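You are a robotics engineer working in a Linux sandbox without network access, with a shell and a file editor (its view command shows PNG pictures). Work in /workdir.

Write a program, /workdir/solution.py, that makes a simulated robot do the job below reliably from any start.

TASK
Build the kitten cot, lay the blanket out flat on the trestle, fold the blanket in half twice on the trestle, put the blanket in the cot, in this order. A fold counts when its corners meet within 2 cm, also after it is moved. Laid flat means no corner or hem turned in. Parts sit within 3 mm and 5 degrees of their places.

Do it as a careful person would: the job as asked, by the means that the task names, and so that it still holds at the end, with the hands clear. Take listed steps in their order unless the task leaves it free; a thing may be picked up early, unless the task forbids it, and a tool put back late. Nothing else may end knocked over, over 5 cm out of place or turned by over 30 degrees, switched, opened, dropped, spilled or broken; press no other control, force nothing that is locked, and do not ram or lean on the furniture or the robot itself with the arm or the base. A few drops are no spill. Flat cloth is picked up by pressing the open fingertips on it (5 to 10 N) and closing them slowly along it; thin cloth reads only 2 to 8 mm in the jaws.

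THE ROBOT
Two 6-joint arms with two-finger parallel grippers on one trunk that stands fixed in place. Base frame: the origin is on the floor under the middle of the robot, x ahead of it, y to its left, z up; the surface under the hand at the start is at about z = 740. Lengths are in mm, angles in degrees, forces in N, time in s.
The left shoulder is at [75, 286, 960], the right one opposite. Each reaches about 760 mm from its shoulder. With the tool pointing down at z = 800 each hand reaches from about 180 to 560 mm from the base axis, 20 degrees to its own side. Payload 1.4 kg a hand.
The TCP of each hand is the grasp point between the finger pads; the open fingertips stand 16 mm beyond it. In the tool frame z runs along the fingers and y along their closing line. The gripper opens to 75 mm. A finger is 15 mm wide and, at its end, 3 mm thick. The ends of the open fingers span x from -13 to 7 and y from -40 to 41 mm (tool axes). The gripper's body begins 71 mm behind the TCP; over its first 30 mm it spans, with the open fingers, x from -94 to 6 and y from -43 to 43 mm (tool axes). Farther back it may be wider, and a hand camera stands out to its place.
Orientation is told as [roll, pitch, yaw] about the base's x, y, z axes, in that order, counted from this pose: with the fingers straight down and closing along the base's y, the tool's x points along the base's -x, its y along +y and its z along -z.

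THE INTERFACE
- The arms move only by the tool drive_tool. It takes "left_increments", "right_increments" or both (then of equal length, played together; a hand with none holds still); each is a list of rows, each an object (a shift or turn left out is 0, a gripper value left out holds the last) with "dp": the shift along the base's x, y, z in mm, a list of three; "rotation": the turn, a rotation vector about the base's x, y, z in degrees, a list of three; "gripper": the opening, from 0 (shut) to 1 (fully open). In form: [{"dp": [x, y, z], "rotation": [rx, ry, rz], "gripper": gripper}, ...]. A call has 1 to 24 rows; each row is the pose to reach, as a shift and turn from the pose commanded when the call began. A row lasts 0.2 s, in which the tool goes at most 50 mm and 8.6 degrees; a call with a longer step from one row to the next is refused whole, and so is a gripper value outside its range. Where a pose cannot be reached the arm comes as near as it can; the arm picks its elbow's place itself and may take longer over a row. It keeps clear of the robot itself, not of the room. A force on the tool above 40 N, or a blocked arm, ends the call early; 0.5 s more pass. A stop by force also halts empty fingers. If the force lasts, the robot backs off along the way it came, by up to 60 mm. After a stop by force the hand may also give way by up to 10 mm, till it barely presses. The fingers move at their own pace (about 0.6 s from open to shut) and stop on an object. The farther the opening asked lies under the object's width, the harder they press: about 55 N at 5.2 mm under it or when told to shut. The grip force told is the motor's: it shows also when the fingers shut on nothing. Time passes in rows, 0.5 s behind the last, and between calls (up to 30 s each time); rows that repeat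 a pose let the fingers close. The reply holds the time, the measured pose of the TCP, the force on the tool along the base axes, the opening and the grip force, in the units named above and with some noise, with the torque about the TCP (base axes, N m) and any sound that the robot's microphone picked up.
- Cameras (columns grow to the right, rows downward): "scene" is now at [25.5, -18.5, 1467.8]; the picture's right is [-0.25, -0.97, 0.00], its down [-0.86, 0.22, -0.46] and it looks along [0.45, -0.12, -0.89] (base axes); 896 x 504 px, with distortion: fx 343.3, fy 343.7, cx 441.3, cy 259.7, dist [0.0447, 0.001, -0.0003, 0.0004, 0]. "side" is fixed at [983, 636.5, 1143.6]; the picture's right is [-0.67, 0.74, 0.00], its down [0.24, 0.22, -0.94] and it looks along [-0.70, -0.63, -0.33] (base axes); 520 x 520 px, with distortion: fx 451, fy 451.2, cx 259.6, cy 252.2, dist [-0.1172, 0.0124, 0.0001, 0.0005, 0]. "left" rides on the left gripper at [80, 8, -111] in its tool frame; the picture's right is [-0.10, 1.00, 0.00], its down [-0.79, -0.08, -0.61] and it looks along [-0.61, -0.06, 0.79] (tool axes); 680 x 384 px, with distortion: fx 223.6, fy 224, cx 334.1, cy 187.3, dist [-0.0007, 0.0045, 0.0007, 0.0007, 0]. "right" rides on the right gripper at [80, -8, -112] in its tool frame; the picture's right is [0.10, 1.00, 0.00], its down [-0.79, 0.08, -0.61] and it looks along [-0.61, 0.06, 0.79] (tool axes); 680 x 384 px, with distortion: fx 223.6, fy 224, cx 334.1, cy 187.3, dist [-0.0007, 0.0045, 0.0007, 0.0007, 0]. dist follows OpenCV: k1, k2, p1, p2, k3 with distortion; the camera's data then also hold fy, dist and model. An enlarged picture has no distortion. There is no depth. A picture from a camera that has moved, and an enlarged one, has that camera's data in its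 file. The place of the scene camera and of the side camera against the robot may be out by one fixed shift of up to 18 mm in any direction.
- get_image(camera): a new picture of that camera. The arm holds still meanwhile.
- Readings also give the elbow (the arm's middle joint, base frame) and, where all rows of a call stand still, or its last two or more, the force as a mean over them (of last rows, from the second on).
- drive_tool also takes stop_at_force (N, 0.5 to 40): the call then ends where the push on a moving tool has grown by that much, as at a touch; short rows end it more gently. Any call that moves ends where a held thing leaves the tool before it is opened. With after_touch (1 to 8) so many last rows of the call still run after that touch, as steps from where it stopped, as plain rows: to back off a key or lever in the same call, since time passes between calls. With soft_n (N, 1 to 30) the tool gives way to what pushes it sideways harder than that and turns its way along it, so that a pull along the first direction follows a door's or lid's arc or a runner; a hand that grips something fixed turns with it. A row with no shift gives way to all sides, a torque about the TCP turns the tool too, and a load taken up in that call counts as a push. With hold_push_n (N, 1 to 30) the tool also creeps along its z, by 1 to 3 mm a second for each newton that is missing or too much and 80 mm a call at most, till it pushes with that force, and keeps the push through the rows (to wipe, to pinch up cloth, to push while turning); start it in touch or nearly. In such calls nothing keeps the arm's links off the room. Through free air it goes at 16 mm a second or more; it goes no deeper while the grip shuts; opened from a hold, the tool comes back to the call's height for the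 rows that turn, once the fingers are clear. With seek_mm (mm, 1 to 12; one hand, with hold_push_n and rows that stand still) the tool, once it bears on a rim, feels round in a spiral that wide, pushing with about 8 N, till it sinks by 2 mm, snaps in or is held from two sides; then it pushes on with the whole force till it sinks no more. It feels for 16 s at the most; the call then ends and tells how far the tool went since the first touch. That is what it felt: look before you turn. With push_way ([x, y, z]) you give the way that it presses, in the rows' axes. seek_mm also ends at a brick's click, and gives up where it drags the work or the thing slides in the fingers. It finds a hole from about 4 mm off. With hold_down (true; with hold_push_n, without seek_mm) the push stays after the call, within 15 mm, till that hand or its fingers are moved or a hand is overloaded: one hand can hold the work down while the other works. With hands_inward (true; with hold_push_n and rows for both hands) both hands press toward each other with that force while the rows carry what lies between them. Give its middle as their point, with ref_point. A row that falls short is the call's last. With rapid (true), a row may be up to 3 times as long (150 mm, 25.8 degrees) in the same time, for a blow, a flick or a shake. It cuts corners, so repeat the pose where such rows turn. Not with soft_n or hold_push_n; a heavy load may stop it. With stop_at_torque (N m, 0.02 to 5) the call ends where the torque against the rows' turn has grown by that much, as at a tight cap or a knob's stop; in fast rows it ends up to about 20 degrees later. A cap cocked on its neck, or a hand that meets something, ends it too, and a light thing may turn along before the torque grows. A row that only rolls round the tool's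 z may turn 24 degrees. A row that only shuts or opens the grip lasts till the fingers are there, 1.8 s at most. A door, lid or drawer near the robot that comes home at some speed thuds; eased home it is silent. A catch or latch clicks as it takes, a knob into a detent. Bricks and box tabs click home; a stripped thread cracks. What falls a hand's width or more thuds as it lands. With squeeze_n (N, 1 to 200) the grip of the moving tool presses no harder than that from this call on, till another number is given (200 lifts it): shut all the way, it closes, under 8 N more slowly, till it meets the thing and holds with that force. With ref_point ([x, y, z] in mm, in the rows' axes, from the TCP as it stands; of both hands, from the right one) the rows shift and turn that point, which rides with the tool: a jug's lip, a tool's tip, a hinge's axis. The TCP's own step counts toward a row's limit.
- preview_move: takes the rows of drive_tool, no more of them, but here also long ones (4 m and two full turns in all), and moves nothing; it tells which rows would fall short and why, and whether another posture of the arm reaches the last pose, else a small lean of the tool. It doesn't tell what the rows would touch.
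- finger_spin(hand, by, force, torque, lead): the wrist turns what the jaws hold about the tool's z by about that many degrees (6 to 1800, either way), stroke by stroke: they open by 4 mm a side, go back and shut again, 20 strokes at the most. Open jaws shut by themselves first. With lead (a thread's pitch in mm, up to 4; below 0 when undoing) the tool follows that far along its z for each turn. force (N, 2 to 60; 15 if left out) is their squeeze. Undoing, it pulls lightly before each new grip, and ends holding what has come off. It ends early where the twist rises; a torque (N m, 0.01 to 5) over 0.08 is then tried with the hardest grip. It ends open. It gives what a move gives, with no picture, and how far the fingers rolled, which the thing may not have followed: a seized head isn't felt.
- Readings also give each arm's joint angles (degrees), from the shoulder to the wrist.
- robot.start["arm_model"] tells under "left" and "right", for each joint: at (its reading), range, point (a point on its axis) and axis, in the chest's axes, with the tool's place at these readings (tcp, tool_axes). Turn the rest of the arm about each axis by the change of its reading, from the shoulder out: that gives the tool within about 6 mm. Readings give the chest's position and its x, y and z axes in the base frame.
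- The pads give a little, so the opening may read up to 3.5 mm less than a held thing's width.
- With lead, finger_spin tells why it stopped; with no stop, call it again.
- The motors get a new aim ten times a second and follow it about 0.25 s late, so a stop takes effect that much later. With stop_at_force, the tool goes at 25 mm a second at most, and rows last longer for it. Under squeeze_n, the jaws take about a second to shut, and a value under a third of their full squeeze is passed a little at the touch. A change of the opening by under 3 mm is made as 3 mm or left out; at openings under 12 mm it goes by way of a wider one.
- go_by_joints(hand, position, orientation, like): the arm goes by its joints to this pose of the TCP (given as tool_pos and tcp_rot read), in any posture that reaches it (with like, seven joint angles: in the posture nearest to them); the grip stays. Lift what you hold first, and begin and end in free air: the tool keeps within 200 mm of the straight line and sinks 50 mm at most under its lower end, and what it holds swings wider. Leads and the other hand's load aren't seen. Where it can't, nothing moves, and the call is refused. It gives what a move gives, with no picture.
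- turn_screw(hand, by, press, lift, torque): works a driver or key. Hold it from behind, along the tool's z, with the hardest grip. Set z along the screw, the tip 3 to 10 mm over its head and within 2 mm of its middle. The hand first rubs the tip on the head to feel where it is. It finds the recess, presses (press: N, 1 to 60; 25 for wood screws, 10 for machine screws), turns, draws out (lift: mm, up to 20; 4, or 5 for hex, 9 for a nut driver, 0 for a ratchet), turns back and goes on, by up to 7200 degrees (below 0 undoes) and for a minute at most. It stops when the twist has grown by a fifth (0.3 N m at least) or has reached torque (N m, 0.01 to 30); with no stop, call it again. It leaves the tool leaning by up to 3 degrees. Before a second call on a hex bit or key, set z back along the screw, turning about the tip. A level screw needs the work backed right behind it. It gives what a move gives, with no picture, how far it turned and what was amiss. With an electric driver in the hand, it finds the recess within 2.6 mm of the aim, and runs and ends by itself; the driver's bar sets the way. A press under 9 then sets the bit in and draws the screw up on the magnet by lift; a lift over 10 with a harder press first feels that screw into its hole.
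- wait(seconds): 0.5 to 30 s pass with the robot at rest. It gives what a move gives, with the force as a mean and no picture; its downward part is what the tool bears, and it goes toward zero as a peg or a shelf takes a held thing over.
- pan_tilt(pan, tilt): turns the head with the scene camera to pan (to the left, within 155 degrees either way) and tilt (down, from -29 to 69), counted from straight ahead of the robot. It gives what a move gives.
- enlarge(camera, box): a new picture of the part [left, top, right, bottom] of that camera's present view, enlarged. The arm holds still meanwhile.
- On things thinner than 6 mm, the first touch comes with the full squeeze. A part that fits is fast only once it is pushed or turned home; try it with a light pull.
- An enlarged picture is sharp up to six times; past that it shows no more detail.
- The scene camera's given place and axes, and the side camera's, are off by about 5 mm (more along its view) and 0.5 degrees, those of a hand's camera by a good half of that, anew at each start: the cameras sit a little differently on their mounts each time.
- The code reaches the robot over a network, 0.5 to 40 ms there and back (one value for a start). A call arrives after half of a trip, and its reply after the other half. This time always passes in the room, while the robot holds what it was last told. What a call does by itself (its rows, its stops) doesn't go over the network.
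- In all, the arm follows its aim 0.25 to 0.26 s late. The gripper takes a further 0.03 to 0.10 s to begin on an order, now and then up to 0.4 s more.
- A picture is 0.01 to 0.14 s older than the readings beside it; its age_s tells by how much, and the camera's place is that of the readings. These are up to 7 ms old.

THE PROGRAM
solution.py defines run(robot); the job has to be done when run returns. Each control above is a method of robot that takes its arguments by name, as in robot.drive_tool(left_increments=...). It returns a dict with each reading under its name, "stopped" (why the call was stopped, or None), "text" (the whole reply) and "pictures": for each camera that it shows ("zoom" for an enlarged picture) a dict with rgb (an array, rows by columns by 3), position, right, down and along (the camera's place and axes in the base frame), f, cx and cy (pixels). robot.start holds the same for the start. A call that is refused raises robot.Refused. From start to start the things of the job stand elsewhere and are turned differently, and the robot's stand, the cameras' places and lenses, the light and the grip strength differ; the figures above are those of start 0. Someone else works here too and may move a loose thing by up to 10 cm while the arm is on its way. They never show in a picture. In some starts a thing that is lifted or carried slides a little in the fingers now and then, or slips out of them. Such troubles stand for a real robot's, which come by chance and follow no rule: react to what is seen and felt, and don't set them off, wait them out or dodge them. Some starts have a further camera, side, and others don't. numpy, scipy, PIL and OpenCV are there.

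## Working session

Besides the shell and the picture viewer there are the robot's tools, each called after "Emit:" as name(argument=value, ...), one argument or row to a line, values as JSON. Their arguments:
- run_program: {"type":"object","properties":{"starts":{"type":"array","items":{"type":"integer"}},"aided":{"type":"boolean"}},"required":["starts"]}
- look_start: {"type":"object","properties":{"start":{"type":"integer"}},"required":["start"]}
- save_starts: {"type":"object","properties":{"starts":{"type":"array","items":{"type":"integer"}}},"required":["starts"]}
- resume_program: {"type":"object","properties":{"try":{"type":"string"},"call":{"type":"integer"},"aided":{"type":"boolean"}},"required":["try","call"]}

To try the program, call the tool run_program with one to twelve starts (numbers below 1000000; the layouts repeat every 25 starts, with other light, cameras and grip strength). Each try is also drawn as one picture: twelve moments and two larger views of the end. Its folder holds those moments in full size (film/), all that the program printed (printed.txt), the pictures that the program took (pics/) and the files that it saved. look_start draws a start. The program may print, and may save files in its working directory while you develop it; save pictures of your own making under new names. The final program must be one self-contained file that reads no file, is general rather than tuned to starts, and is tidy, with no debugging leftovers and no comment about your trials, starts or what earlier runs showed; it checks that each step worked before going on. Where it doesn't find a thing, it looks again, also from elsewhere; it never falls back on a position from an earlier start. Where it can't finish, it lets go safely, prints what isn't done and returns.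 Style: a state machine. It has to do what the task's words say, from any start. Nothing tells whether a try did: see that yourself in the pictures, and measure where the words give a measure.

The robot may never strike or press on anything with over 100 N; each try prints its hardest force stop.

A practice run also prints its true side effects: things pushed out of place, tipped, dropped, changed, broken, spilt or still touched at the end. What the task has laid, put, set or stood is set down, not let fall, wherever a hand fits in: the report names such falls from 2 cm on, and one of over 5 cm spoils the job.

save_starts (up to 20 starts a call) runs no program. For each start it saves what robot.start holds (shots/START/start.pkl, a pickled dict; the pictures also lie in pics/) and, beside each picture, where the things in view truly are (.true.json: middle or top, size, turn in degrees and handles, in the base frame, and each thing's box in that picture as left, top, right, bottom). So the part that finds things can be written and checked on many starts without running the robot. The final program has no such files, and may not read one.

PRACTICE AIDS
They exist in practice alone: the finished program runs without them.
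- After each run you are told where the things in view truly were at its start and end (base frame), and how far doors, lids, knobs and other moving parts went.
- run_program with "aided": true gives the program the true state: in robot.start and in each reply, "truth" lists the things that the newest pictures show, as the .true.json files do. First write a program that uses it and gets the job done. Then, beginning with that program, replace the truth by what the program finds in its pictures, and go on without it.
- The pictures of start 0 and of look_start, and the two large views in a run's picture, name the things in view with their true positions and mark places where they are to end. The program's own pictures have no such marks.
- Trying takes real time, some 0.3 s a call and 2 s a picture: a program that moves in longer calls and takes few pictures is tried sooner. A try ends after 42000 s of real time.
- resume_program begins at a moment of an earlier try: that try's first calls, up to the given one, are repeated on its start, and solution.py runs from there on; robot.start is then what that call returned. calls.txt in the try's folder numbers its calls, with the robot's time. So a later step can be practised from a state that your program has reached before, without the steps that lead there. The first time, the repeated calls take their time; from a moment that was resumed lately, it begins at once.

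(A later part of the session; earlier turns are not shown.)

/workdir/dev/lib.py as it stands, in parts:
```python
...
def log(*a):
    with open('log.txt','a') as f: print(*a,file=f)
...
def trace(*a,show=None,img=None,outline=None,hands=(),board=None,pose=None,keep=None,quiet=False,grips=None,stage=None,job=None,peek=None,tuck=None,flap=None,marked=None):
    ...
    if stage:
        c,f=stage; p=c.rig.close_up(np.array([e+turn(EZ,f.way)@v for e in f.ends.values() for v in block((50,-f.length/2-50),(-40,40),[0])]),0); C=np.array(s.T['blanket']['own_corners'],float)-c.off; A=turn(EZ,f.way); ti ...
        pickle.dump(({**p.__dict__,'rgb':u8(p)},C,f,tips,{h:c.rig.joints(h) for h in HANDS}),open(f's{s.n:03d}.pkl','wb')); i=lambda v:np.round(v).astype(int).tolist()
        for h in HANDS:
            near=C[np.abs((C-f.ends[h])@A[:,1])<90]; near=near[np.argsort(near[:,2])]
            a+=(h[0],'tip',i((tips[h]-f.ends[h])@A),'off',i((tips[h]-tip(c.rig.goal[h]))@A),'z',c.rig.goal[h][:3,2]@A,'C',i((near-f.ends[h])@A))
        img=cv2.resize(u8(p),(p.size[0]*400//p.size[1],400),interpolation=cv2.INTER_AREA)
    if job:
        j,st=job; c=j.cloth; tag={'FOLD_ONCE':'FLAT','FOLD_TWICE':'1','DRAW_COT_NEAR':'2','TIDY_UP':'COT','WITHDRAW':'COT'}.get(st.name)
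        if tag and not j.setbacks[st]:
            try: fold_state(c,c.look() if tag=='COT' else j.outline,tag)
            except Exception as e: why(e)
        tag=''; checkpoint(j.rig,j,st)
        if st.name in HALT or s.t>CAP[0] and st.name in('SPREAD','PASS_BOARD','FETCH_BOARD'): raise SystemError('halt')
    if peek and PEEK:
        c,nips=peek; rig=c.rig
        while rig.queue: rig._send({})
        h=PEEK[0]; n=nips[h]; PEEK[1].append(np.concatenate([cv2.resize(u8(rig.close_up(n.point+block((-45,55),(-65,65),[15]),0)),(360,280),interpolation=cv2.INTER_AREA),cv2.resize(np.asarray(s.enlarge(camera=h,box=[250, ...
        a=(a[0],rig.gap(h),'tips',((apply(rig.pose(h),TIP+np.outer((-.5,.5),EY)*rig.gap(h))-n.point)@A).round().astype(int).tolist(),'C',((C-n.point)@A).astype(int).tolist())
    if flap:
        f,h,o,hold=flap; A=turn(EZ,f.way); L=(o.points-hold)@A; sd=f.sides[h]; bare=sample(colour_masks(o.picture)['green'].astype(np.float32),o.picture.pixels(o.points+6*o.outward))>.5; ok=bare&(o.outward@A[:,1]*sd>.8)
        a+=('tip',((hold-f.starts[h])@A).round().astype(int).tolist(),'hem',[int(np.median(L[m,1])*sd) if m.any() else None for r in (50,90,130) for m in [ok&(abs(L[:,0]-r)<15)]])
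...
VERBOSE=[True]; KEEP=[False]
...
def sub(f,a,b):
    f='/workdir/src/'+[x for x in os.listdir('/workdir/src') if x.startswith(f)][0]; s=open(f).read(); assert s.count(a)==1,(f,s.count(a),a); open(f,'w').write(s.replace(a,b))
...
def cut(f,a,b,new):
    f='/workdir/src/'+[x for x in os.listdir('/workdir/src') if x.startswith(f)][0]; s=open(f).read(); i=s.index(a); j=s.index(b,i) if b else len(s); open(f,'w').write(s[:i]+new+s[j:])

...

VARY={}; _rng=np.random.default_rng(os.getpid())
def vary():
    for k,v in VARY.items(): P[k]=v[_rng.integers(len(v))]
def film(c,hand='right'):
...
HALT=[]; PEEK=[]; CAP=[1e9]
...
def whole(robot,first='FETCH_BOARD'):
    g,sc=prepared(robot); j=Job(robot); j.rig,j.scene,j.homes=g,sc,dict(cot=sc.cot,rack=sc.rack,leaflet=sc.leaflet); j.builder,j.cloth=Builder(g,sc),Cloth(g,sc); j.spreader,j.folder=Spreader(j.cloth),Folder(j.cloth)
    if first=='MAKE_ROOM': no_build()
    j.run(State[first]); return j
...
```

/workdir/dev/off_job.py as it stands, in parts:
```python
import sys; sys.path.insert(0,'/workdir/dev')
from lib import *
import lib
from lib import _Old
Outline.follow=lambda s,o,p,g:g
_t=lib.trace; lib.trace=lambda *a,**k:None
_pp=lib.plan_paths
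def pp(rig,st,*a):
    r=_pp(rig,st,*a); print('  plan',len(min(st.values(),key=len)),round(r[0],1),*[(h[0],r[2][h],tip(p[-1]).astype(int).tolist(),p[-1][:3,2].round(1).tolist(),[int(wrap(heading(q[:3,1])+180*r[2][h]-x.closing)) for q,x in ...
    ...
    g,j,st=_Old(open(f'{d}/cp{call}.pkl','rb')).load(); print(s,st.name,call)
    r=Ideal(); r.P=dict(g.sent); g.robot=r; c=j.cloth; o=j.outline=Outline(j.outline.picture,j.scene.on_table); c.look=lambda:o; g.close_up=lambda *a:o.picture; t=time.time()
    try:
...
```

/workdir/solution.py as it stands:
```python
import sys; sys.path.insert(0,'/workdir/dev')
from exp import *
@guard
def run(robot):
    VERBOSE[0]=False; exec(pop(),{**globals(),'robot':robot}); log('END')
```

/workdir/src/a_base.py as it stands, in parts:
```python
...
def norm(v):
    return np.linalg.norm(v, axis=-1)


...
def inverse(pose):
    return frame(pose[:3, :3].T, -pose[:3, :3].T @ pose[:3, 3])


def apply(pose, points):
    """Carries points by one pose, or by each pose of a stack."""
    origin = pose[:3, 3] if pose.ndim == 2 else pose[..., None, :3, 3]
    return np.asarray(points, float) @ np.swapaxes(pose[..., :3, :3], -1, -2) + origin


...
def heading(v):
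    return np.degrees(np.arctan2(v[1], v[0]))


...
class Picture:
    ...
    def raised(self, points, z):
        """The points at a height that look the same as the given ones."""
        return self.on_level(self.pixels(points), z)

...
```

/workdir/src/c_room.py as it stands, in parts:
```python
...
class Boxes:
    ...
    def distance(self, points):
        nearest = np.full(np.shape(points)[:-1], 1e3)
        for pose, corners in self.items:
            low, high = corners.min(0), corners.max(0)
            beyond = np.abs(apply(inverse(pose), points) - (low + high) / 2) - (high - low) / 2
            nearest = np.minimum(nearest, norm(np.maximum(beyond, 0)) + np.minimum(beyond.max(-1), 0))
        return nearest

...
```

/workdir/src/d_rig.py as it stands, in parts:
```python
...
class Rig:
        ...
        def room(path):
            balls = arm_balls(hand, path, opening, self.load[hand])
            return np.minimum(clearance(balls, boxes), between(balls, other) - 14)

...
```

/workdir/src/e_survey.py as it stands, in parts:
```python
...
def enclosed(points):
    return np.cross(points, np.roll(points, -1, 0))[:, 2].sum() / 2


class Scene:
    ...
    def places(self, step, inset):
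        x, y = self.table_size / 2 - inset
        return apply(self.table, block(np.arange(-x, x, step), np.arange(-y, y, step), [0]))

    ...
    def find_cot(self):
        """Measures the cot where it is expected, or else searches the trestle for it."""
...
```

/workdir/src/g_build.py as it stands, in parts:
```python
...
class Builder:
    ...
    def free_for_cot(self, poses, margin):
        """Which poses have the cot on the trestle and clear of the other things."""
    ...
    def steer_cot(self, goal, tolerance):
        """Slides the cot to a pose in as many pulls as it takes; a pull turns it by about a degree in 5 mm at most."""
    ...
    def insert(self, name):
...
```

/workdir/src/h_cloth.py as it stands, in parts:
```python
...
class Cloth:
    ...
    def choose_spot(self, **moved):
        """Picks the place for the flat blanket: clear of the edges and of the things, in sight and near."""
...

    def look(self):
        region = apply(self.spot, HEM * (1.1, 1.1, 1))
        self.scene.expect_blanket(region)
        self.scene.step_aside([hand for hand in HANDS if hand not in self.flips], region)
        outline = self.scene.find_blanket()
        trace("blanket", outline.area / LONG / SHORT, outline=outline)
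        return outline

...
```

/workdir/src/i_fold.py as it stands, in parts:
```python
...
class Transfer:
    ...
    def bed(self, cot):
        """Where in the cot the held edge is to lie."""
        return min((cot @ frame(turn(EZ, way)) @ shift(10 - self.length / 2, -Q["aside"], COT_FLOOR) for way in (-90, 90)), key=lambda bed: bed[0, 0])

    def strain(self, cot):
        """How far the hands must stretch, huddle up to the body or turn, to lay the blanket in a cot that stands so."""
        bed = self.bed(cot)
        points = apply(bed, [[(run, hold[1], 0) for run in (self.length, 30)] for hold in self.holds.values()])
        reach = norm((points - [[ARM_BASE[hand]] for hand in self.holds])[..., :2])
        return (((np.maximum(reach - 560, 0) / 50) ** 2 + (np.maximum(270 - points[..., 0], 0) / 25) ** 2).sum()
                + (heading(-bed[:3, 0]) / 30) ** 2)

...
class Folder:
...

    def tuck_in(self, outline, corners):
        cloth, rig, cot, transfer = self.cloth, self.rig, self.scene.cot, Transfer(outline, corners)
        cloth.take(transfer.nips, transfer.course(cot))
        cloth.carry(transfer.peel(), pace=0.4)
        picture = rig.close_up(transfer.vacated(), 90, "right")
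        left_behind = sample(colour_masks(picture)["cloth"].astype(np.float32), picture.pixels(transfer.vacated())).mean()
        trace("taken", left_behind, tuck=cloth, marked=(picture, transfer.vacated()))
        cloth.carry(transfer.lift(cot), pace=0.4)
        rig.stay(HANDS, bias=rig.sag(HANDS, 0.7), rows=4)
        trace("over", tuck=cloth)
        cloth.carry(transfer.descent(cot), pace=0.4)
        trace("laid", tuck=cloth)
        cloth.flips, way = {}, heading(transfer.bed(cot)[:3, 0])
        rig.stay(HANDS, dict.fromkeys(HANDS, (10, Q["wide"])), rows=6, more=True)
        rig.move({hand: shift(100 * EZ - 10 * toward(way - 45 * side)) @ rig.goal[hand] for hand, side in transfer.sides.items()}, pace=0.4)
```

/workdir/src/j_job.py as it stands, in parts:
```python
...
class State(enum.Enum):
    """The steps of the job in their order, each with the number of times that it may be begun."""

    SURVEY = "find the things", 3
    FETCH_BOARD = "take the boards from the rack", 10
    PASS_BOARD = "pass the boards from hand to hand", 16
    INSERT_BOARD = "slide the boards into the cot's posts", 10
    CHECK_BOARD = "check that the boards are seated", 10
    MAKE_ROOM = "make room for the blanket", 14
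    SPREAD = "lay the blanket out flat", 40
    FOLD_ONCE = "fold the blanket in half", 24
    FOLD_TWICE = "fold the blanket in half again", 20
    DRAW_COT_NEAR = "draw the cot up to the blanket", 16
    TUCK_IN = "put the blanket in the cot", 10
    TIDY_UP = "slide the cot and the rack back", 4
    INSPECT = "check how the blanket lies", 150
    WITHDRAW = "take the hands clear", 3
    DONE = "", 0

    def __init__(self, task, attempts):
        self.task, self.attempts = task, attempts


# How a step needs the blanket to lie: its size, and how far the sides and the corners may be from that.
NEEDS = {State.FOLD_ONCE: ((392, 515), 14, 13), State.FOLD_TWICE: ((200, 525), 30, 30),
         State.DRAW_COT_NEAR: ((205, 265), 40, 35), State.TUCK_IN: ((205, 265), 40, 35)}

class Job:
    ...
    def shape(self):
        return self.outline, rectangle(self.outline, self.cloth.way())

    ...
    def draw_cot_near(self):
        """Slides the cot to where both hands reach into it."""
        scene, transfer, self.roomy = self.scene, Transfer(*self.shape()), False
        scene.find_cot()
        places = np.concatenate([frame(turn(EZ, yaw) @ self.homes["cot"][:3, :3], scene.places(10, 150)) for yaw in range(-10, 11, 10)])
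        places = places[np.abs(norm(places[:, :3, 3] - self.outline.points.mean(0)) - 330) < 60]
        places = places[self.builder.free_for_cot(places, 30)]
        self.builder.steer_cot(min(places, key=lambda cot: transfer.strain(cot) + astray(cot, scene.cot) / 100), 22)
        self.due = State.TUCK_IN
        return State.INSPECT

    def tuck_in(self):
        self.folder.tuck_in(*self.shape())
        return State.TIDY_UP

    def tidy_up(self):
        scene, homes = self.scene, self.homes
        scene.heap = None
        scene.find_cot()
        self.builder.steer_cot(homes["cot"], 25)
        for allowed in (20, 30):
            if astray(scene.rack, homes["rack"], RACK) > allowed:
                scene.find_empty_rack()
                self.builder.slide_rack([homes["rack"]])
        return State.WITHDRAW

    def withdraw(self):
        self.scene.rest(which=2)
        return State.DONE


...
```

```bash
cd /workdir && cat src/g_build.py
```

```text
# ---------------------------------------------------------------- building the cot

ENTRY = POST_TOP - COT_FLOOR
FEET = block((-138, 138), (-SLOT_Y, SLOT_Y), [0])
FOOT_ENDS = block((-BOARD_HALF, BOARD_HALF), [0], [0])
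FOOT_MARKS = block((-134, -80, 80, 134), [0], (0, 40))
JAWS, STAND_OFF = 34.0, shift(-70 * EZ)


def plate_grasps(xs, zs, tilts):
    """Tool poses that close on the faces of an upright plate, in the plate's frame."""
    x, z, tilt, flip = np.array(list(itertools.product(xs, zs, tilts, (0, 180))), float).T
    return frame(about(1, np.radians(tilt)) @ DOWN @ about(2, np.radians(flip)), np.c_[x, 0 * x, z])


RIBS, RIB_GRASPS = 28.0, RACK_SLOT["footboard"] @ plate_grasps([0], [6], range(-50, 51, 10)) @ shift(-TIP)


def on_board(name, points):
    flat = points.reshape(-1, 3)[:, ::2]
    hulls = [cv2.convexHull(part[:, ::2].astype(np.float32))[:, 0] for part in BOARDS[name]]
    return np.any([within(hull, flat) for hull in hulls], 0).reshape(points.shape[:-1])


def board_points(name, step):
    points = block(np.linspace(-130, 130, round(260 / step) + 1), [0], np.arange(4, 150, step))
    return points[on_board(name, points)]


def board_grasps(name):
    """The grasps that have the pads on a board and keep its edge off the palm."""
    grasps = plate_grasps(range(-120, 121, 15), range(22, 135, 9), range(-96, 97, 12))
    pads = apply(grasps, [(6, 0, 17), (-6, 0, 17), (6, 0, -8), (-14, 0, -8)])
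    grasps = grasps[(on_board(name, pads) & ((norm(pads - PAW) > 22) | (name != "headboard"))).all(1)]
    x, _, z = np.moveaxis((board_points(name, 7) - grasps[:, None, :3, 3]) @ grasps[:, :3, :3], -1, 0)
    return grasps[(z > np.where((x > -112) & (x < 22), -42, -85)).all(1)]


def strain(rig, hand, poses, boxes, opening=JAWS, margin=2.0):
    """How near tool poses are to the arm's limits and to obstacles; infinite where they can't be taken."""
    joints, slack = rig.solve(hand, poses)
    costs, fits = np.full(slack.shape, np.inf), slack > 3
    room = clearance(arm_balls(hand, joints[fits], opening), boxes) - margin
    costs[fits] = np.where(room > 0, (np.maximum(14 - slack[fits], 0) / 6) ** 2 + (np.maximum(10 - room, 0) / 8) ** 2, np.inf)
    return costs


def insecurity(name, grasps, ups=EZ):
    """How far off centre grasps are, and how little a board may slide down in them."""
    above = apply(grasps, [6 * EZ]) + np.c_[[16, 24, 32, 40]] * np.reshape(ups, (-1, 1, 3))
    spare = on_board(name, above - 6 * EX) & on_board(name, above + 6 * EX)
    return (grasps[:, 0, 3] / 110) ** 2 + 0.3 * (~spare).sum(1) ** 2


def grasp_costs(rig, hand, name, place, grasps, lift, boxes):
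    """The cost of taking a board from a place, or setting it down there, with each grasp."""
    poses = np.array([place @ grasps, shift(lift * EZ) @ place @ grasps, place @ grasps @ STAND_OFF])
    costs = np.full(len(grasps), np.inf)
    fits = (solve_arm(hand, poses)[1] > 3).all(0)
    costs[fits] = strain(rig, hand, poses[:, fits], boxes).max(0) + insecurity(name, grasps[fits])
    return costs


def astray(poses, place, marks=FEET):
    """How far any of a thing's marks is from where it would be in a place."""
    return norm(apply(poses, marks) - apply(place, marks)).max(-1)


def drags(rng, count, longest):
    """Random pulls on the cot's rails: where each takes hold, and the cot's poses as it slides."""
    holds = np.c_[rng.choice([-141.5, 141.5], count), np.clip(rng.uniform(-200, 200, count), -130, 130), np.full(count, 50)]
    pulls = about(2, rng.uniform(0, 2 * np.pi, count))[..., 0] * longest / 4 * np.sqrt(rng.random((count, 1)))
    angles = np.cross(holds, pulls)[:, 2] / 195 ** 2
    step = frame(about(2, angles / 2)) @ frame(about(2, angles / 2), pulls)
    return holds, np.stack([np.linalg.matrix_power(step, k) for k in range(5)], 1)


def nudge(leaflet, table):
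    """Where along its foot the leaflet is pushed to set it back a little and square it up, and its pose then."""
    far, gyration = 35.0, 225.0
    at = np.clip(-leaflet[:3, 0] @ table[:3, 0] * gyration ** 2 / far, -170, 170)
    return at, leaflet @ frame(about(2, at * far / gyration ** 2), (0, 80 + far, 0)) @ shift(-80 * EY)


def tilted(end, push, low, high, sway=(0, 0)):
    """A board's pose from its seat: pushed toward one end; that end and the other so high over the posts and so far aside."""
    slopes = np.degrees(end * np.array([0, high - low, sway[0] - sway[1]]) / BOARD_HALF / 2)
    return frame(turn(slopes), (end * push, np.mean(sway), ENTRY + (low + high) / 2))


def crowding(first, second):
    """How much two hands on one board are in each other's way."""
    balls = hand_balls(JAWS)
    return (np.maximum(40 - between(*((apply(grips, balls[:, :3]), balls[:, 3]) for grips in (first, second))), 0) / 12) ** 2


def draw_lots(rng, costs, count):
    weights = np.exp(costs.min() - costs)
    return rng.choice(len(costs), count, p=weights / weights.sum())


class Builder:
    """Takes the boards from the rack, passes them from hand to hand and slides them into the cot's posts."""

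    def __init__(self, rig, scene):
        self.rig, self.scene, self.rng = rig, scene, np.random.default_rng(0)
        self.grasps = {name: board_grasps(name) for name in BOARDS}
        self.holder = self.grip = None
        self.placed = False

    def approach(self, hand, pose, opening=JAWS):
        self.rig.travel({hand: pose @ STAND_OFF}, self.scene.boxes(), {hand: opening})

    def take(self, hand, pose, thickness=9.5):
        """Moves the open fingers over a board, a rail or ribs and closes them; tells whether they hold it."""
        rig = self.rig
        rig.move({hand: pose @ STAND_OFF}, bias=rig.sag([hand]), rows=2, more=True)
        rig.move({hand: pose}, pace=0.5)
        rig.settle([hand], 2.5, 2)
        rig.stay([hand], {hand: 0})
        trace("took", hand, rig.gap(hand), (inverse(pose) @ rig.pose(hand))[:3, 3])
        if abs(rig.gap(hand) - thickness) < 5.5:
            return True
        self.release(hand)
        return False

    def release(self, hand):
        rig = self.rig
        rig.move({hand: rig.pose(hand)}, bias=unbiased([hand]), more=True)
        rig.stay([hand], {hand: max(JAWS, rig.gap(hand) + 18)}, more=True)
        rig.load[hand] = ()
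        rig.move({hand: rig.goal[hand] @ STAND_OFF})

    def free_for_cot(self, poses, margin):
        """Which poses have the cot on the trestle and clear of the other things."""
        scene = self.scene
        around = scene.boxes("cot", "table", *scene.seated)
        rim = np.concatenate([COT_RIM] + [apply(SEATS[name], part[::2]) for name in scene.seated for part in BOARDS[name]])
        brink = np.clip(astray(poses, scene.cot) / 4, 12, 36)[..., None, None]
        return (scene.on_table(apply(poses, FEET), brink).all(-1)
                & (around.distance(apply(poses, rim)).min(-1) > min(around.distance(apply(scene.cot, rim)).min(), margin)))

    def steer_cot(self, goal, tolerance):
        """Slides the cot to a pose in as many pulls as it takes; a pull turns it by about a degree in 5 mm at most."""
        def way_left(cot):
            far, turned = norm(cot[:2, 3] - goal[:2, 3]), 5 * abs(wrap(heading(cot[:3, 0]) - heading(goal[:3, 0])))
            return max(far, turned) + 0.3 * min(far, turned)

        for pulls in range(7):
            trace("astray", astray(self.scene.cot, goal))
            if astray(self.scene.cot, goal) < tolerance + 3 * pulls:
                return
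            self.drag_cot(lambda cot: way_left(cot) / 20, 8000, min(1.3 * way_left(self.scene.cot), 260))
        raise Trouble("the cot does not go where it is to be")

    def drag_cot(self, cost_of, count, longest=100):
        """Slides the cot by a rail to the pose of least cost that one pull can bring it to."""
        rig, scene = self.rig, self.scene
        holds, slides = drags(self.rng, count, longest)
        fits = self.free_for_cot(scene.cot @ slides[:, 1:], 8).all(1) & (BODY.distance(apply(scene.cot, holds)) > 75)
        holds, slides, best = holds[fits], slides[fits], (np.inf, None, None)
        costs = np.array([cost_of(end) for end in scene.cot @ slides[:, -1]])
        for i, hand in itertools.product(np.argsort(costs)[:600], set(HANDS) - {self.holder}):
            if costs[i] >= best[0]:
                break
            grasps = frame(turn(EZ, 90), holds[i]) @ plate_grasps([0], [0], range(-60, 61, 10))
            poses = scene.cot @ slides[i][:, None] @ grasps
            digging = poses[0, :, :3, 2] @ unit(poses[-1, 0, :3, 3] - poses[0, 0, :3, 3])
            strains = (strain(rig, hand, poses[0], scene.boxes("blanket"), margin=0)
                       + strain(rig, hand, np.r_[poses, poses @ STAND_OFF], scene.boxes("cot", "blanket", *scene.seated)).max(0)
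                       + (1 + grasps[:, 2, 2]) + 20 * np.maximum(digging, 0) ** 2)
            if costs[i] + 0.3 * strains.min() < best[0]:
                best = costs[i] + 0.3 * strains.min(), hand, poses[:, np.argmin(strains)]
        cost, hand, poses = best
        if not np.isfinite(cost):
            raise Trouble("the cot can't be brought within reach")
        goal = poses[-1] @ inverse(poses[0]) @ scene.cot
        trace("drag", hand, cost, poses[0, :3, 3], poses[0, :3, 2], "to", goal[:3, 3], heading(goal[:3, 0]))
        scene.make_way(hand, poses)
        self.approach(hand, poses[0])
        before = scene.cot
        scene.find_cot()
        if apart(before, scene.cot)[0] < 5 and self.take(hand, poses[0]):
            try:
                rig.move({hand: poses[1:]}, pace=0.25)
                rig.settle([hand], 4, 2)
            finally:
                scene.expect_cot(poses[np.argmin(norm(tip(poses) - tip(rig.pose(hand))))] @ inverse(poses[0]) @ scene.cot)
            self.release(hand)
        scene.find_cot()

    def slide_rack(self, goals):
        """Slides the empty rack, by a pair of its ribs, to the first of some poses that is within reach."""
        rig, scene = self.rig, self.scene
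        for goal, hand in itertools.product(goals, HANDS):
            poses = np.array([scene.rack, goal])[:, None] @ RIB_GRASPS
            strains = strain(rig, hand, np.r_[poses, poses @ STAND_OFF], scene.boxes("rack", "blanket", *BOARDS), 50).max(0) + RIB_GRASPS[:, 2, 2]
            if strains.min() < 2:
                trace("slide rack", hand, goal[:3, 3], heading(goal[:3, 0]))
                scene.make_way(hand, poses[:, np.argmin(strains)])
                self.approach(hand, poses[0, np.argmin(strains)], RIBS + 20)
                if self.take(hand, poses[0, np.argmin(strains)], RIBS):
                    rig.move({hand: poses[1, np.argmin(strains)]}, pace=0.4)
                    scene.rack = goal
                    self.release(hand)
                return scene.find_empty_rack()
        raise Trouble("the rack is out of reach")

    def nudge_leaflet(self):
        """Pushes the leaflet back by its foot, if a hand reaches it."""
        rig, scene = self.rig, self.scene
        at, goal = nudge(scene.leaflet, scene.table)
        points = [*apply(scene.leaflet, [(at, -25, 100), (at, -15, 32)]), *apply(goal, [(at, 10, 32), (at, -40, 100)])]
        stations, boxes = [Station(point, 0, care=(0, 0.2, 0.2), margin=2, give=0) for point in points], scene.boxes("leaflet", "blanket")
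        _, paths, _ = min((plan_paths(rig, {hand: stations}, boxes) for hand in HANDS), key=lambda plan: plan[0])
        for hand, path in paths.items():
            trace("nudge", hand, at, scene.leaflet[:3, 3], goal[:3, 3], heading(goal[:3, 0]))
            scene.make_way(hand, path)
            rig.travel({hand: path[0]}, scene.boxes(), {hand: 0}, more=True)
            rig.move({hand: path[1]})
            rig.settle([hand], 4, 1)
            scene.leaflet = goal
            rig.move({hand: path[2]}, pace=0.15, more=True)
            rig.move({hand: path[3]})
            scene.rest(which=2)
            rig.look()
            scene.find_leaflet()

    def seat_costs(self, name, hand, cot, grasps):
        boxes = self.scene.boxes("cot", name, *self.scene.seated) + Boxes((cot, part) for part in COT_BOXES)
        return grasp_costs(self.rig, hand, name, cot @ SEATS[name], grasps, ENTRY + 14, boxes)

    def bring_within_reach(self, name):
        def reach(cot):
            cramped = max(54 - BODY.distance(apply(cot @ SEATS[name], FOOT_MARKS + 90 * EZ)).min(), 0) / 8
            return cramped + min(np.sort(self.seat_costs(name, hand, cot, self.grasps[name]))[3] for hand in HANDS)

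        scene = self.scene
        for allowed in (1.8, 2.6, 3.0, 3.5, 4.5):
            trace("reach", reach(scene.cot))
            if reach(scene.cot) < allowed:
                return
            self.drag_cot(lambda cot: reach(cot) + astray(cot, scene.cot) / 200,
                          300 if np.isfinite(reach(scene.cot)) else 1500)
        raise Trouble("the posts stay out of reach")

    def meeting_costs(self, name, places, grips):
        """How awkward it is for both hands to hold a board in each of these poses."""
        scene, eye = self.scene, self.rig.view.eye
        solved = {hand: self.rig.solve(hand, places @ [grip, grip @ STAND_OFF]) for hand, grip in grips.items()}
        slack = np.min([slack for _, slack in solved.values()], (0, 1))
        fits = np.flatnonzero(slack > 6)[:1500]
        costs, places = np.full(len(places), np.inf), places[fits]
        balls = [arm_balls(hand, solved[hand][0][0, fits], JAWS) for hand in HANDS]
        points, boxes = apply(places, board_points(name, 45)), scene.boxes()
        backed = [arm_balls(hand, solved[hand][0][1, fits], JAWS) for hand in reversed(HANDS)]
        room = np.min([between(*balls), *map(between, balls, backed), boxes.distance(points).min(1)]
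                      + [clearance(b, boxes) for b in balls + backed], 0)
        behind = eye + (points - eye) * (eye[2] - TABLE_Z) / (eye[2] - points[..., 2:])
        seen = ((np.minimum(*(sight(eye, behind, b) for b in balls)) > 5) & (behind[..., 0] > 220)
                & scene.on_table(behind) & (scene.boxes("table", "cot", "blanket").distance(behind) > 20))
        facing = np.abs((places[:, :3, 1] * unit(places[:, :3, 3] - eye)).sum(1))
        costs[fits] = ((np.maximum(40 - room, 0) / 12) ** 2 + (np.maximum(22 - slack[fits], 0) / 8) ** 2
                       + 3 * (1 - seen.mean(1)) + 4 * np.maximum(0.45 - facing, 0) + 1 - places[:, 2, 2]
                       + 0.5 * (1 - places[:, :3, 0] @ scene.cot[:3, 0])
                       + 0.5 * sum(insecurity(name, grip[fits], places[:, 2, :3]) for grip in grips.values()))
        return costs

    def meeting(self, name, hand, grips, costs):
        """The best way to pass a board on: its cost, the giver's grip, the board's pose and the taker's grip."""
        cot, rng, count, grasps = self.scene.cot, self.rng, 40000, self.grasps[name]
        ends = self.seat_costs(name, OTHER[hand], cot, grasps)
        if ends.min() > max(4.5, self.seat_costs(name, hand, cot, grasps).min()):
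            wanted = self.meeting(name, OTHER[hand], grasps, 3 * insecurity(name, grasps))[1]
            ends = 8 + (norm(apply(grasps, HAND_MARKS) - apply(wanted, HAND_MARKS)).max(1) / 30) ** 2
        i, j = np.unique([draw_lots(rng, costs / 5, 20000), draw_lots(rng, ends / 5, 20000)], axis=1)
        costs = costs[i] + ends[j]
        pairs = draw_lots(rng, costs + crowding(grips[i], grasps[j]), count)
        draws = rng.uniform((240, -250, 860, -35, -35, -180), (460, 250, 1020, 35, 35, 180), (count, 6))
        for spread in (1.0, 0.6, 0.3, 0.0):
            places = frame(Rotation.from_euler("xyz", draws[:, 3:], True).as_matrix(), draws[:, :3])
            totals = costs[pairs] + self.meeting_costs(name, places, {hand: grips[i[pairs]], OTHER[hand]: grasps[j[pairs]]})
            best = np.repeat(np.argsort(totals)[:40], 25)
            pairs, draws = pairs[best], draws[best] + spread * rng.normal(0, (30, 30, 20, 8, 8, 10), (len(best), 6))
        return totals[best[0]], grips[i[pairs[0]]], places[best[0]], grasps[j[pairs[0]]]

    def hold(self, name, hand, grip):
        self.holder, self.grip = hand, grip
        points = apply(inverse(grip), board_points(name, 28))
        self.rig.load[hand] = np.c_[points, np.full(len(points), 8)]

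    def watch(self, name, lookout=None):
        """Measures how the board sits in the hand."""
        rig, hand = self.rig, self.holder
        if rig.gap(hand) < 4:
            raise Trouble("the %s slipped out" % name)
        guess = rig.pose(hand) @ inverse(self.grip)
        pose = self.scene.see_board(name, guess, ((0.5, 6, 0.5), (10, 1.5, 10)), lookout)
        if pose is not None:
            grip = inverse(pose) @ rig.pose(hand)
            if ((pose - guess) @ self.grip)[2, 3] < 10 and abs(grip[1, 3]) < 11:
                self.hold(name, hand, grip)

    def fetch(self, name):
        rig, scene, grasps, options = self.rig, self.scene, self.grasps[name], []
        place = scene.boards[name]
        lift = 50 if place[2, 3] < TABLE_Z + 18 else TABLE_Z + POST_TOP + 20 - place[2, 3]
        for hand in HANDS:
            costs = grasp_costs(rig, hand, name, place, grasps, lift, scene.boxes(name))
            if np.isfinite(costs).any():
                direct = costs + self.seat_costs(name, hand, scene.cot, grasps)
                cost, grip, _, _ = self.meeting(name, hand, grasps, costs)
                options += [(direct.min(), hand, grasps[np.argmin(direct)]), (cost + 1, hand, grip)]
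        cost, hand, grip = min(options, key=lambda option: option[0], default=(np.inf, None, None))
        if not np.isfinite(cost):
            raise Trouble("the %s is out of reach" % name)
        trace("fetch", name, hand, cost, grip[:3, 3], grip[:3, 2])
        scene.make_way(hand, [place @ grip])
        self.approach(hand, place @ grip)
        seen = scene.see_board(name, place, ((1, 0.3, 3), (10, 10, 1)))
        if (seen is not None and apart(seen, place)[0] > 12) or not self.take(hand, place @ grip):
            raise Trouble("the %s is not where it was" % name)
        del scene.boards[name]
        self.placed = False
        self.hold(name, hand, inverse(place) @ rig.pose(hand))
        rig.move({hand: shift(lift * EZ) @ rig.goal[hand]}, pace=0.25, bias={hand: rig.bias[hand] + rig.lean(hand, 2 * EZ)})
        self.watch(name)

    def can_insert(self, name):
        return self.seat_costs(name, self.holder, self.scene.cot, self.grip[None])[0] < 7

    def pass_on(self, name):
        rig, scene, giver, taker = self.rig, self.scene, self.holder, OTHER[self.holder]
        cost, _, place, grip = self.meeting(name, giver, self.grip[None], np.zeros(1))
        if cost > 25:
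            raise Trouble("the hands can't meet")
        trace("meeting", cost, place[:3, 3], place[:3, 0], place[:3, 2], grip[:3, 3], grip[:3, 2])
        scene.make_way(giver, [place @ self.grip])
        rig.travel({giver: place @ self.grip}, scene.boxes())
        self.watch(name)
        rig.move({giver: place @ self.grip}, bias=rig.sag([giver]))
        self.approach(taker, place @ grip)
        self.watch(name)
        place = rig.pose(giver) @ inverse(self.grip)
        if not self.take(taker, place @ grip):
            raise Trouble("the other hand missed the %s" % name)
        self.hold(name, taker, self.grip @ inverse(rig.pose(giver)) @ rig.pose(taker))
        self.release(giver)
        scene.rest([giver], 2)

    def feet(self, name):
        """How far the two ends of the held board's foot are from their places, in the cot's axes."""
        pose = inverse(self.scene.cot @ SEATS[name]) @ self.rig.pose(self.holder) @ inverse(self.grip)
        return apply(pose, FOOT_ENDS) - FOOT_ENDS

    def post_lookout(self, name):
        """Puts the free hand where its camera sees the foot of the held board and both posts."""
        rig, scene, hand = self.rig, self.scene, OTHER[self.holder]
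        seat, view = scene.cot @ SEATS[name], rig.hand_views[hand]
        marks = apply(seat, FOOT_MARKS * (1, 1, 2) + ENTRY * EZ)
        fingers = hand_balls(75.0)[len(HAND_BALLS):]
        open_view = (~shade(view, (fingers[:, :3], fingers[:, 3]), 4)).view(np.uint8)
        joints = self.rng.uniform((-45, -10, 25, -70, -70, -100), (45, 85, 140, 75, 70, 100), (60000, 6))
        joints[:, 0] += heading(seat[:3, 3] - ARM_BASE[hand])
        tools = tool_pose(hand, joints)
        eyes = apply(tools, [view.eye])
        ways = unit(apply(inverse(seat), eyes[:, 0]) - ENTRY * EZ)
        pixels = view.pixels((marks - tools[:, None, :3, 3]) @ tools[:, :3, :3])
        costs = (norm(eyes[:, 0] - seat[:3, 3]) / 250 + 12 * np.maximum(0.65 - np.abs(ways[:, 1]), 0) ** 2
                 + 10 * (ways[:, 2] - 0.38) ** 2 + 20 * (tools[:, 2, 3] < TABLE_Z + 90)
                 + 20 * ~view.shows(pixels, 60).all(1) + 12 * (1 - sample(open_view, pixels).mean(1))
                 + 2 * (norm(eyes[:, 0] - apply(rig.goal[hand], view.eye)) < 70))
        fits = np.argsort(costs)[:800]
        joints, eyes, costs = joints[fits], eyes[fits], costs[fits]
        own = arm_balls(hand, joints)
        room, seen = clearance(own, scene.boxes()), sight(eyes, marks, own)
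        for height in (0, ENTRY + 25):
            posture = solve_arm(self.holder, seat @ shift(height * EZ) @ self.grip)[0]
            room = np.minimum(room, between(own, arm_balls(self.holder, posture, JAWS, rig.load[self.holder])) - 25)
            seen = np.minimum(seen, sight(eyes, marks, arm_balls(self.holder, posture, 9)))
        costs += (np.maximum(50 - room, 0) / 12) ** 2 + 6 * (seen < 6).mean(1)
        trace("lookout", costs.min(), apply(inverse(seat), eyes[np.argmin(costs), 0]), room[np.argmin(costs)], seen[np.argmin(costs)].min())
        rig.travel({hand: tool_pose(hand, joints[np.argmin(costs)])}, scene.boxes(), {hand: 75})

    def bring(self, name, poses, **options):
        """Moves the held board through poses that are given from its seat."""
        self.rig.move({self.holder: self.scene.cot @ SEATS[name] @ poses @ self.grip}, **options)

    def line_up(self, name, end, push, low, high):
        """Brings the board to a pose over the slots as exactly as the soft joints allow."""
        rig, hand, pose = self.rig, self.holder, tilted(end, push, low, high)
        self.bring(name, pose, pace=0.3)
        self.watch(name, OTHER[hand])
        for _ in range(4):
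            self.bring(name, pose, bias=rig.sag([hand], 0.7))
            trace("feet", self.feet(name).ravel())
            if (np.abs(self.feet(name) + FOOT_ENDS - apply(pose, FOOT_ENDS)) < (2.5, 1.7, 4)).all():
                break

    def slide_in(self, name):
        """Sets first one end of the board into its slot, then the other, and lowers it; tells whether it is down."""
        rig, hand, aim = self.rig, self.holder, 0.0
        wiggle = np.c_[np.linspace(0, 1, 12), 4.5 * np.sin(np.arange(1, 13) * np.pi / 2)]
        for attempt in range(8):
            if attempt > 1:
                self.scene.find_cot()
            back, aside = self.rng.uniform((3, -3), (9, 3)) if attempt > 2 else (4.5, 0)
            self.watch(name, OTHER[hand])
            feet = self.feet(name)
            inside = feet[:, 2] < ENTRY - 10
            trace("state", feet.ravel(), board=name)
            if (np.abs(feet[inside, :2]) > (11, 6)).any():
                self.bring(name, tilted(1, 0, 20, 20), pace=0.3)
            elif feet[:, 2].max() < 8:
                return True
            elif inside.all():
                for height in (feet[:, 2].min() - 12, 4, -2, -4):
                    if self.feet(name)[:, 2].max() > 4:
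                        self.bring(name, shift(max(height, -4) * EZ), pace=0.15, bias=rig.sag([hand], 0.5))
            elif inside.any():
                end = 1 if inside[1] else -1
                self.line_up(name, end, 1, -24, 8)
                self.bring(name, [tilted(end, 4, -26, 4 - 32 * share, (0, aside + sway)) for share, sway in wiggle], rows=14)
            else:
                end = 1 if self.grip[0, 3] > 20 else -1
                aim = np.clip(aim - 0.7 * feet[(end + 1) // 2, 1] + aside, -4, 4) * (attempt > 0)
                self.line_up(name, end, -back, 8, 40)
                self.bring(name, [tilted(end, back * (share - 1), 4 - 28 * share, 36 - 26 * share, (aim + sway, aim + sway))
                                  for share, sway in wiggle], rows=14)
        return False

    def insert(self, name):
        rig, scene, hand = self.rig, self.scene, self.holder
        scene.make_way(hand, [scene.cot @ SEATS[name] @ self.grip])
        rig.travel({hand: scene.cot @ SEATS[name] @ tilted(1, 0, 40, 40) @ self.grip}, scene.boxes())
        scene.find_cot()
        rig.stay([hand], bias=rig.sag([hand]), more=True)
        self.post_lookout(name)
        if not self.slide_in(name):
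            raise Trouble("the %s does not go into the posts" % name)
        self.holder, self.placed, scene.boards[name] = None, True, scene.cot @ SEATS[name]
        scene.rest([OTHER[hand]], 2)
        self.release(hand)

    def check_seat(self, name):
        scene = self.scene
        scene.step_aside(HANDS, apply(scene.boards[name], board_points(name, 45)))
        scene.find_cot()
        seat = scene.cot @ SEATS[name]
        pose = scene.see_board(name, seat, ((0.5, 5, 0.3), (2, 0.7, 10)))
        if pose is None:
            raise Trouble("the %s is not in its posts" % name)
        scene.boards[name] = pose
        trace("seat", *apart(pose, seat), board=name)
        if np.less(apart(pose, seat), (12, 3.5)).all():
            scene.seated.append(name)
            scene.boards[name], self.placed = seat, False

    def back_off(self):
        """Frees the hands that hold no board, and lifts a held board clear of the posts."""
        rig = self.rig
        if self.holder and rig.gap(self.holder) < 4:
            self.holder = None
        for hand in sorted(HANDS, key=lambda hand: hand == self.holder):
            with contextlib.suppress(Trouble):
                if hand == self.holder:
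                    low = apply(rig.pose(hand), rig.load[hand][:, :3])[:, 2].min()
                    rig.move({hand: shift(max(TABLE_Z + POST_TOP + 30 - low, 0) * EZ) @ rig.pose(hand)}, {hand: 0}, pace=0.3)
                elif rig.gap(hand) < JAWS + 5:
                    self.release(hand)

    def put_back(self, name):
        """Stands the held board in the rack again."""
        rig, hand = self.rig, self.holder
        poses = self.scene.rack @ RACK_SLOT[name] @ frame(about(2, np.array([0, np.pi]))) @ self.grip
        pose = poses[np.argmax(rig.solve(hand, poses)[1])]
        with contextlib.suppress(Trouble):
            self.scene.make_way(hand, [pose])
            rig.travel({hand: shift(50 * EZ) @ pose}, self.scene.boxes())
            rig.settle([hand])
            rig.move({hand: pose}, pace=0.2)
        self.release(hand)
```

```bash
cd /workdir && cat > /tmp/e.py <<'EOF'
import sys; sys.path.insert(0,'/workdir/dev')
from lib import *
sub('g','''        fits = self.free_for_cot(scene.cot @ slides[:, 1:], 8).all(1) & (BODY.distance(apply(scene.cot, holds)) > 75)
''','''        fits = self.free_for_cot(scene.cot @ slides[:, 1:], 8).all(1) & (BODY.distance(apply(scene.cot, holds)) > 75)
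        if self.spared is not None:
            fits &= norm(holds - self.spared) > 150
''')
sub('g','self.holder = self.grip = None','self.holder = self.grip = self.spared = None')
sub('j','''    TIDY_UP =''','''    CHECK_BED = "check that the blanket lies folded in the cot", 14
    TIDY_UP =''')
cut('j','    def tuck_in(','        scene.find_cot()\n        self.builder.steer_cot(homes','''    def tuck_in(self):
        self.due = None
        self.builder.spared = self.folder.tuck_in(*self.shape())
        return State.CHECK_BED

    def check_bed(self):
        """Checks that the blanket lies within the rails and is about as large as it was on the trestle."""
        outline = self.cloth.look(apply(self.scene.cot, COT_RIM))
        self.scene.find_cot()
        rim = apply(inverse(self.scene.cot), outline.picture.raised(outline.points, TABLE_Z + COT_FLOOR + 20))
        trace("bed", rim.min(0), rim.max(0), enclosed(rim) / np.prod(FOLDED))
        if (np.abs(rim[:, :2]) < (150, 175)).all() and 0.75 < enclosed(rim) / np.prod(FOLDED) < 1.1:
            return State.TIDY_UP
        return State.INSPECT

    def tidy_up(self):
        scene, homes = self.scene, self.homes
        scene.heap = None
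''')
sub('j','((205, 265), 40, 35), State.TUCK_IN: ((205, 265), 40, 35)','(FOLDED, 40, 35), State.TUCK_IN: (FOLDED, 40, 35)')
sub('j','# How a step needs','FOLDED = 205, 265\n# How a step needs')
sub('j','''        scene.find_cot()
        cloth.choose_spot(cot=''','''        scene.find_cot()
        if scene.heap and scene.room(scene.heap[0][:3, 3], rack=None, leaflet=None) < 0:
            scene.heap = None
        cloth.choose_spot(cot=''')
sub('h','''    def look(self):
        region = apply(self.spot, HEM * (1.1, 1.1, 1))
''','''    def look(self, region=None):
        if region is None:
            region = apply(self.spot, HEM * (1.1, 1.1, 1))
''')
sub('i','''    def tuck_in(self, outline, corners):
''','''    def tuck_in(self, outline, corners):
        """Lays the folded blanket in the cot; tells where in the cot its four corners are."""
''')
open('src/i_fold.py','a').write('''        return apply(inverse(cot) @ transfer.bed(cot), transfer.holds["right"])
''')
sub('i','(heading(-bed[:3, 0]) / 30) ** 2','((heading(-bed[:3, 0]) + 12) / 15) ** 2')
sub('j','for yaw in range(-10, 11, 10)])\n        places = places[np.abs','for yaw in range(-14, 8, 7)])\n        places = places[np.abs')
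s=open('/workdir/dev/lib.py').read()
s=s.replace("'TIDY_UP':'COT','WITHDRAW':'COT'","'CHECK_BED':'COT','WITHDRAW':'COT'").replace("c.look() if tag=='COT'","c.look(apply(j.scene.cot,COT_RIM)) if tag=='COT'")
s=s.replace("        if st.name in HALT or","        if st.name=='FOLD_ONCE' and VARY: vary()\n        if st.name in HALT or s.t>CAP[0]+200 and st.name!='CHECK_BED' or")
s=s.replace('''    for k,v in VARY.items(): P[k]=v[_rng.integers(len(v))]''','''    d={}
    for k,v in VARY.items(): x=v[_rng.integers(len(v))]; d.update(zip(k.split(','),x) if ',' in k else {k:x})
    for k,x in d.items(): (Q if k in Q else P)[k]=x
    log('FOLDV',d)''').replace("default_rng(os.getpid())","default_rng()")
open('/workdir/dev/lib.py','w').write(s)
open('/workdir/dev/sol_loop.py','w').write('''import sys; sys.path.insert(0,'/workdir/dev')
from lib import *
@guard
def run(robot):
    VERBOSE[0]=False; CAP[0]=680; VARY.update({'crease':[0,4],'low,wide':[(18,45),(32,70)]})
    Job.tidy_up=lambda j:State.INSPECT
    whole(robot,'MAKE_ROOM'); log('END')
''')
EOF
python3 /tmp/e.py; tail -c 300 src/i_fold.py; sed -i 's/c.look=lambda:o/c.look=lambda *a:o/' dev/off_job.py; B=1 python3 dev/off_job.py 076 FOLD_ONCE,FOLD_TWICE,DRAW_COT_NEAR 12 19 2>&1 | cut -c1-150; cp dev/sol_loop.py solution.py
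```

```text
     rig.stay(HANDS, dict.fromkeys(HANDS, (10, Q["wide"])), rows=6, more=True)
        rig.move({hand: shift(100 * EZ - 10 * toward(way - 45 * side)) @ rig.goal[hand] for hand, side in transfer.sides.items()}, pace=0.4)
        return apply(inverse(cot) @ transfer.bed(cot), transfer.holds["right"])
12 FOLD_ONCE 55
  plan 7 14.2 ('l', 1, [481, 210, 757], [-0.1, -0.3, -1.0], [0, 0, 0, -15, -15, -15, -29], [58, 55, 57, 70, 73, 94, 106]) ('r', 1, [481, -270, 756], [
  plan 1 0.5 ('l', 1, [276, 202, 764], [-0.1, -0.1, -1.0], [0], [53]) ('r', 1, [279, -266, 764], [-0.2, -0.1, -1.0], [-14], [98])
  plan 4 1.8 ('l', 1, [249, 201, 922], [0.0, -0.6, -0.8], [-15, 0, 0, 0], [71, 77, 73, 74]) ('r', 1, [252, -266, 922], [-0.0, 0.2, -1.0], [0, 0, 0, 0]
  plan 5 4.9 ('l', 1, [471, 199, 757], [-0.3, -0.3, -0.9], [0, 0, 0, -15, -29], [78, 88, 105, 101, 105]) ('r', 1, [478, -281, 757], [-0.1, 0.4, -0.9],
  plan 3 0.8 ('l', 1, [478, 206, 867], [-0.2, -0.7, -0.7], [0, 0, 0], [101, 101, 99]) ('r', 1, [485, -288, 867], [0.0, 0.3, -1.0], [0, 0, 0], [46, 46,
12 FOLD_TWICE 76
  plan 7 27.5 ('l', 1, [497, -36, 762], [-0.0, -0.4, -0.9], [0, 0, 10, -15, 0, 0, 15], [-33, -33, -28, -11, 0, 33, 85]) ('r', 1, [335, -23, 763], [0.3
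  plan 7 inf
  plan 7 27.5 ('l', 1, [497, -36, 762], [-0.0, -0.4, -0.9], [0, 0, 10, -15, 0, 0, 15], [-33, -33, -28, -11, 0, 33, 85]) ('r', 1, [335, -23, 763], [0.3
  plan 1 0.6 ('l', 1, [496, 216, 763], [0.0, -0.3, -1.0], [0], [-35]) ('r', 1, [333, 213, 764], [0.4, 0.4, -0.8], [0], [-15])
  plan 4 10.0 ('l', 1, [496, 262, 986], [0.4, -0.2, -0.9], [-15, 0, 0, 0], [-7, 3, 3, 5]) ('r', 1, [333, 260, 986], [0.9, 0.5, 0.1], [45, 45, 45, 30],
  plan 5 14.4 ('l', 1, [494, -32, 762], [-0.0, -0.4, -0.9], [0, 0, 0, 15, 15], [8, 16, 32, 64, 85]) ('r', 1, [329, -20, 763], [0.3, 0.3, -0.9], [45, 3
  plan 3 1.0 ('l', 1, [501, -39, 873], [0.1, -0.5, -0.8], [0, 0, 0], [85, 85, 85]) ('r', 1, [322, -27, 873], [0.4, 0.4, -0.8], [0, 0, 0], [-83, -83, -
12 DRAW_COT_NEAR 99
  cot [ 450.4 -269.6] 0.24252174923194103 4.538051609038622 218.60550540534086 {'left': array([ 51.9, -92.6,   0. ]), 'right': array([35.8, 94. ,  0. 
  plan 7 19.2 ('l', 0, [515, -175, 802], [0.5, -0.3, -0.8], [0, 0, 0, -15, -15, 0, 15], [61, 59, 59, 52, 86, 92, 102]) ('r', 0, [516, -354, 786], [0.1
  plan 1 0.7 ('l', 0, [431, 147, 850], [0.0, -0.3, -1.0], [0], [55]) ('r', 0, [436, -31, 850], [0.0, 0.0, -1.0], [0], [95])
  plan 4 6.1 ('l', 0, [320, -176, 999], [0.1, -0.6, -0.8], [0, 0, -15, -15], [56, 61, 80, 82]) ('r', 0, [321, -355, 999], [0.3, -0.1, -1.0], [0, 0, -3
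  plan 6 11.2 ('l', 0, [515, -175, 802], [0.6, -0.3, -0.7], [0, 0, 0, 0, 0, -15], [94, 89, 89, 90, 92, 79]) ('r', 0, [516, -354, 786], [-0.0, 0.0, -1.
19 FOLD_ONCE 60
  plan 7 13.4 ('l', 1, [481, 224, 757], [-0.2, -0.1, -1.0], [0, 0, 0, -15, -15, -15, -30], [47, 45, 50, 64, 68, 91, 107]) ('r', 0, [502, -256, 757], [
  plan 1 0.3 ('l', 1, [252, 221, 763], [-0.3, -0.3, -0.9], [0], [41]) ('r', 0, [277, -251, 763], [-0.1, 0.1, -1.0], [0], [-42])
  plan 4 1.8 ('l', 1, [250, 221, 922], [-0.0, -0.4, -0.9], [-15, 0, 0, 0], [68, 79, 77, 77]) ('r', 0, [274, -251, 922], [0.0, 0.6, -0.8], [15, 0, 0, 0
  plan 5 6.6 ('l', 1, [471, 213, 757], [-0.3, -0.3, -0.9], [0, 0, 0, -15, -30], [82, 90, 101, 102, 102]) ('r', 0, [498, -267, 756], [-0.1, 0.5, -0.8],
  plan 3 1.2 ('l', 1, [478, 220, 866], [-0.1, -0.3, -1.0], [-15, 0, 0], [89, 103, 103]) ('r', 0, [505, -274, 866], [-0.1, 0.4, -0.9], [15, 15, 15], [-
19 FOLD_TWICE 81
  plan 7 32.7 ('l', 1, [506, -14, 762], [0.0, -0.3, -1.0], [0, 0, 10, -15, 0, -15, 0], [-33, -33, -28, -11, 0, 25, 73]) ('r', 1, [343, -11, 763], [0.4
  plan 7 inf
  plan 7 32.7 ('l', 1, [506, -14, 762], [0.0, -0.3, -1.0], [0, 0, 10, -15, 0, -15, 0], [-33, -33, -28, -11, 0, 25, 73]) ('r', 1, [343, -11, 763], [0.4
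  plan 1 0.7 ('l', 1, [489, 237, 763], [0.0, -0.3, -1.0], [0], [-35]) ('r', 1, [333, 234, 763], [0.4, 0.4, -0.8], [0], [-13])
  plan 4 9.2 ('l', 1, [487, 279, 986], [0.4, -0.2, -0.9], [-15, 0, 0, 0], [-6, 4, 4, 5]) ('r', 1, [331, 276, 986], [0.8, 0.6, 0.1], [45, 45, 45, 30], 
  plan 5 12.9 ('l', 1, [503, -10, 762], [0.0, -0.3, -1.0], [0, 0, 0, 0, 0], [8, 16, 33, 53, 73]) ('r', 1, [336, -8, 762], [0.2, 0.6, -0.8], [45, 30, 0
  plan 3 1.1 ('l', 1, [510, -17, 873], [0.2, -0.4, -0.9], [0, 0, 0], [68, 68, 73]) ('r', 1, [330, -15, 872], [0.2, 0.6, -0.8], [0, 0, 0], [-74, -74, -
19 DRAW_COT_NEAR 107
  cot [ 405.3 -247.9] -0.017377107728377014 1.9338732071803835 219.55124631646652 {'left': array([ 55.4, -86.6,   0. ]), 'right': array([36.5, 90.7,  
  plan 7 25.5 ('l', 0, [471, -160, 801], [0.2, -0.4, -0.9], [0, 0, 0, -15, -15, 0, 15], [60, 57, 57, 51, 85, 90, 101]) ('r', 0, [471, -329, 786], [0.0
  plan 1 0.6 ('l', 0, [448, 160, 849], [-0.1, -0.3, -1.0], [-15], [40]) ('r', 0, [457, -8, 850], [0.0, 0.0, -1.0], [0], [96])
  plan 4 7.4 ('l', 0, [275, -160, 1000], [0.0, -0.4, -0.9], [-15, 0, -15, -15], [49, 66, 81, 85]) ('r', 0, [275, -329, 1000], [0.2, 0.1, -1.0], [0, -1
  plan 6 8.4 ('l', 0, [471, -160, 801], [0.2, -0.4, -0.9], [0, 0, 0, 0, 0, 15], [97, 94, 90, 88, 90, 101]) ('r', 0, [471, -329, 786], [0.0, 0.0, -1.0]
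```

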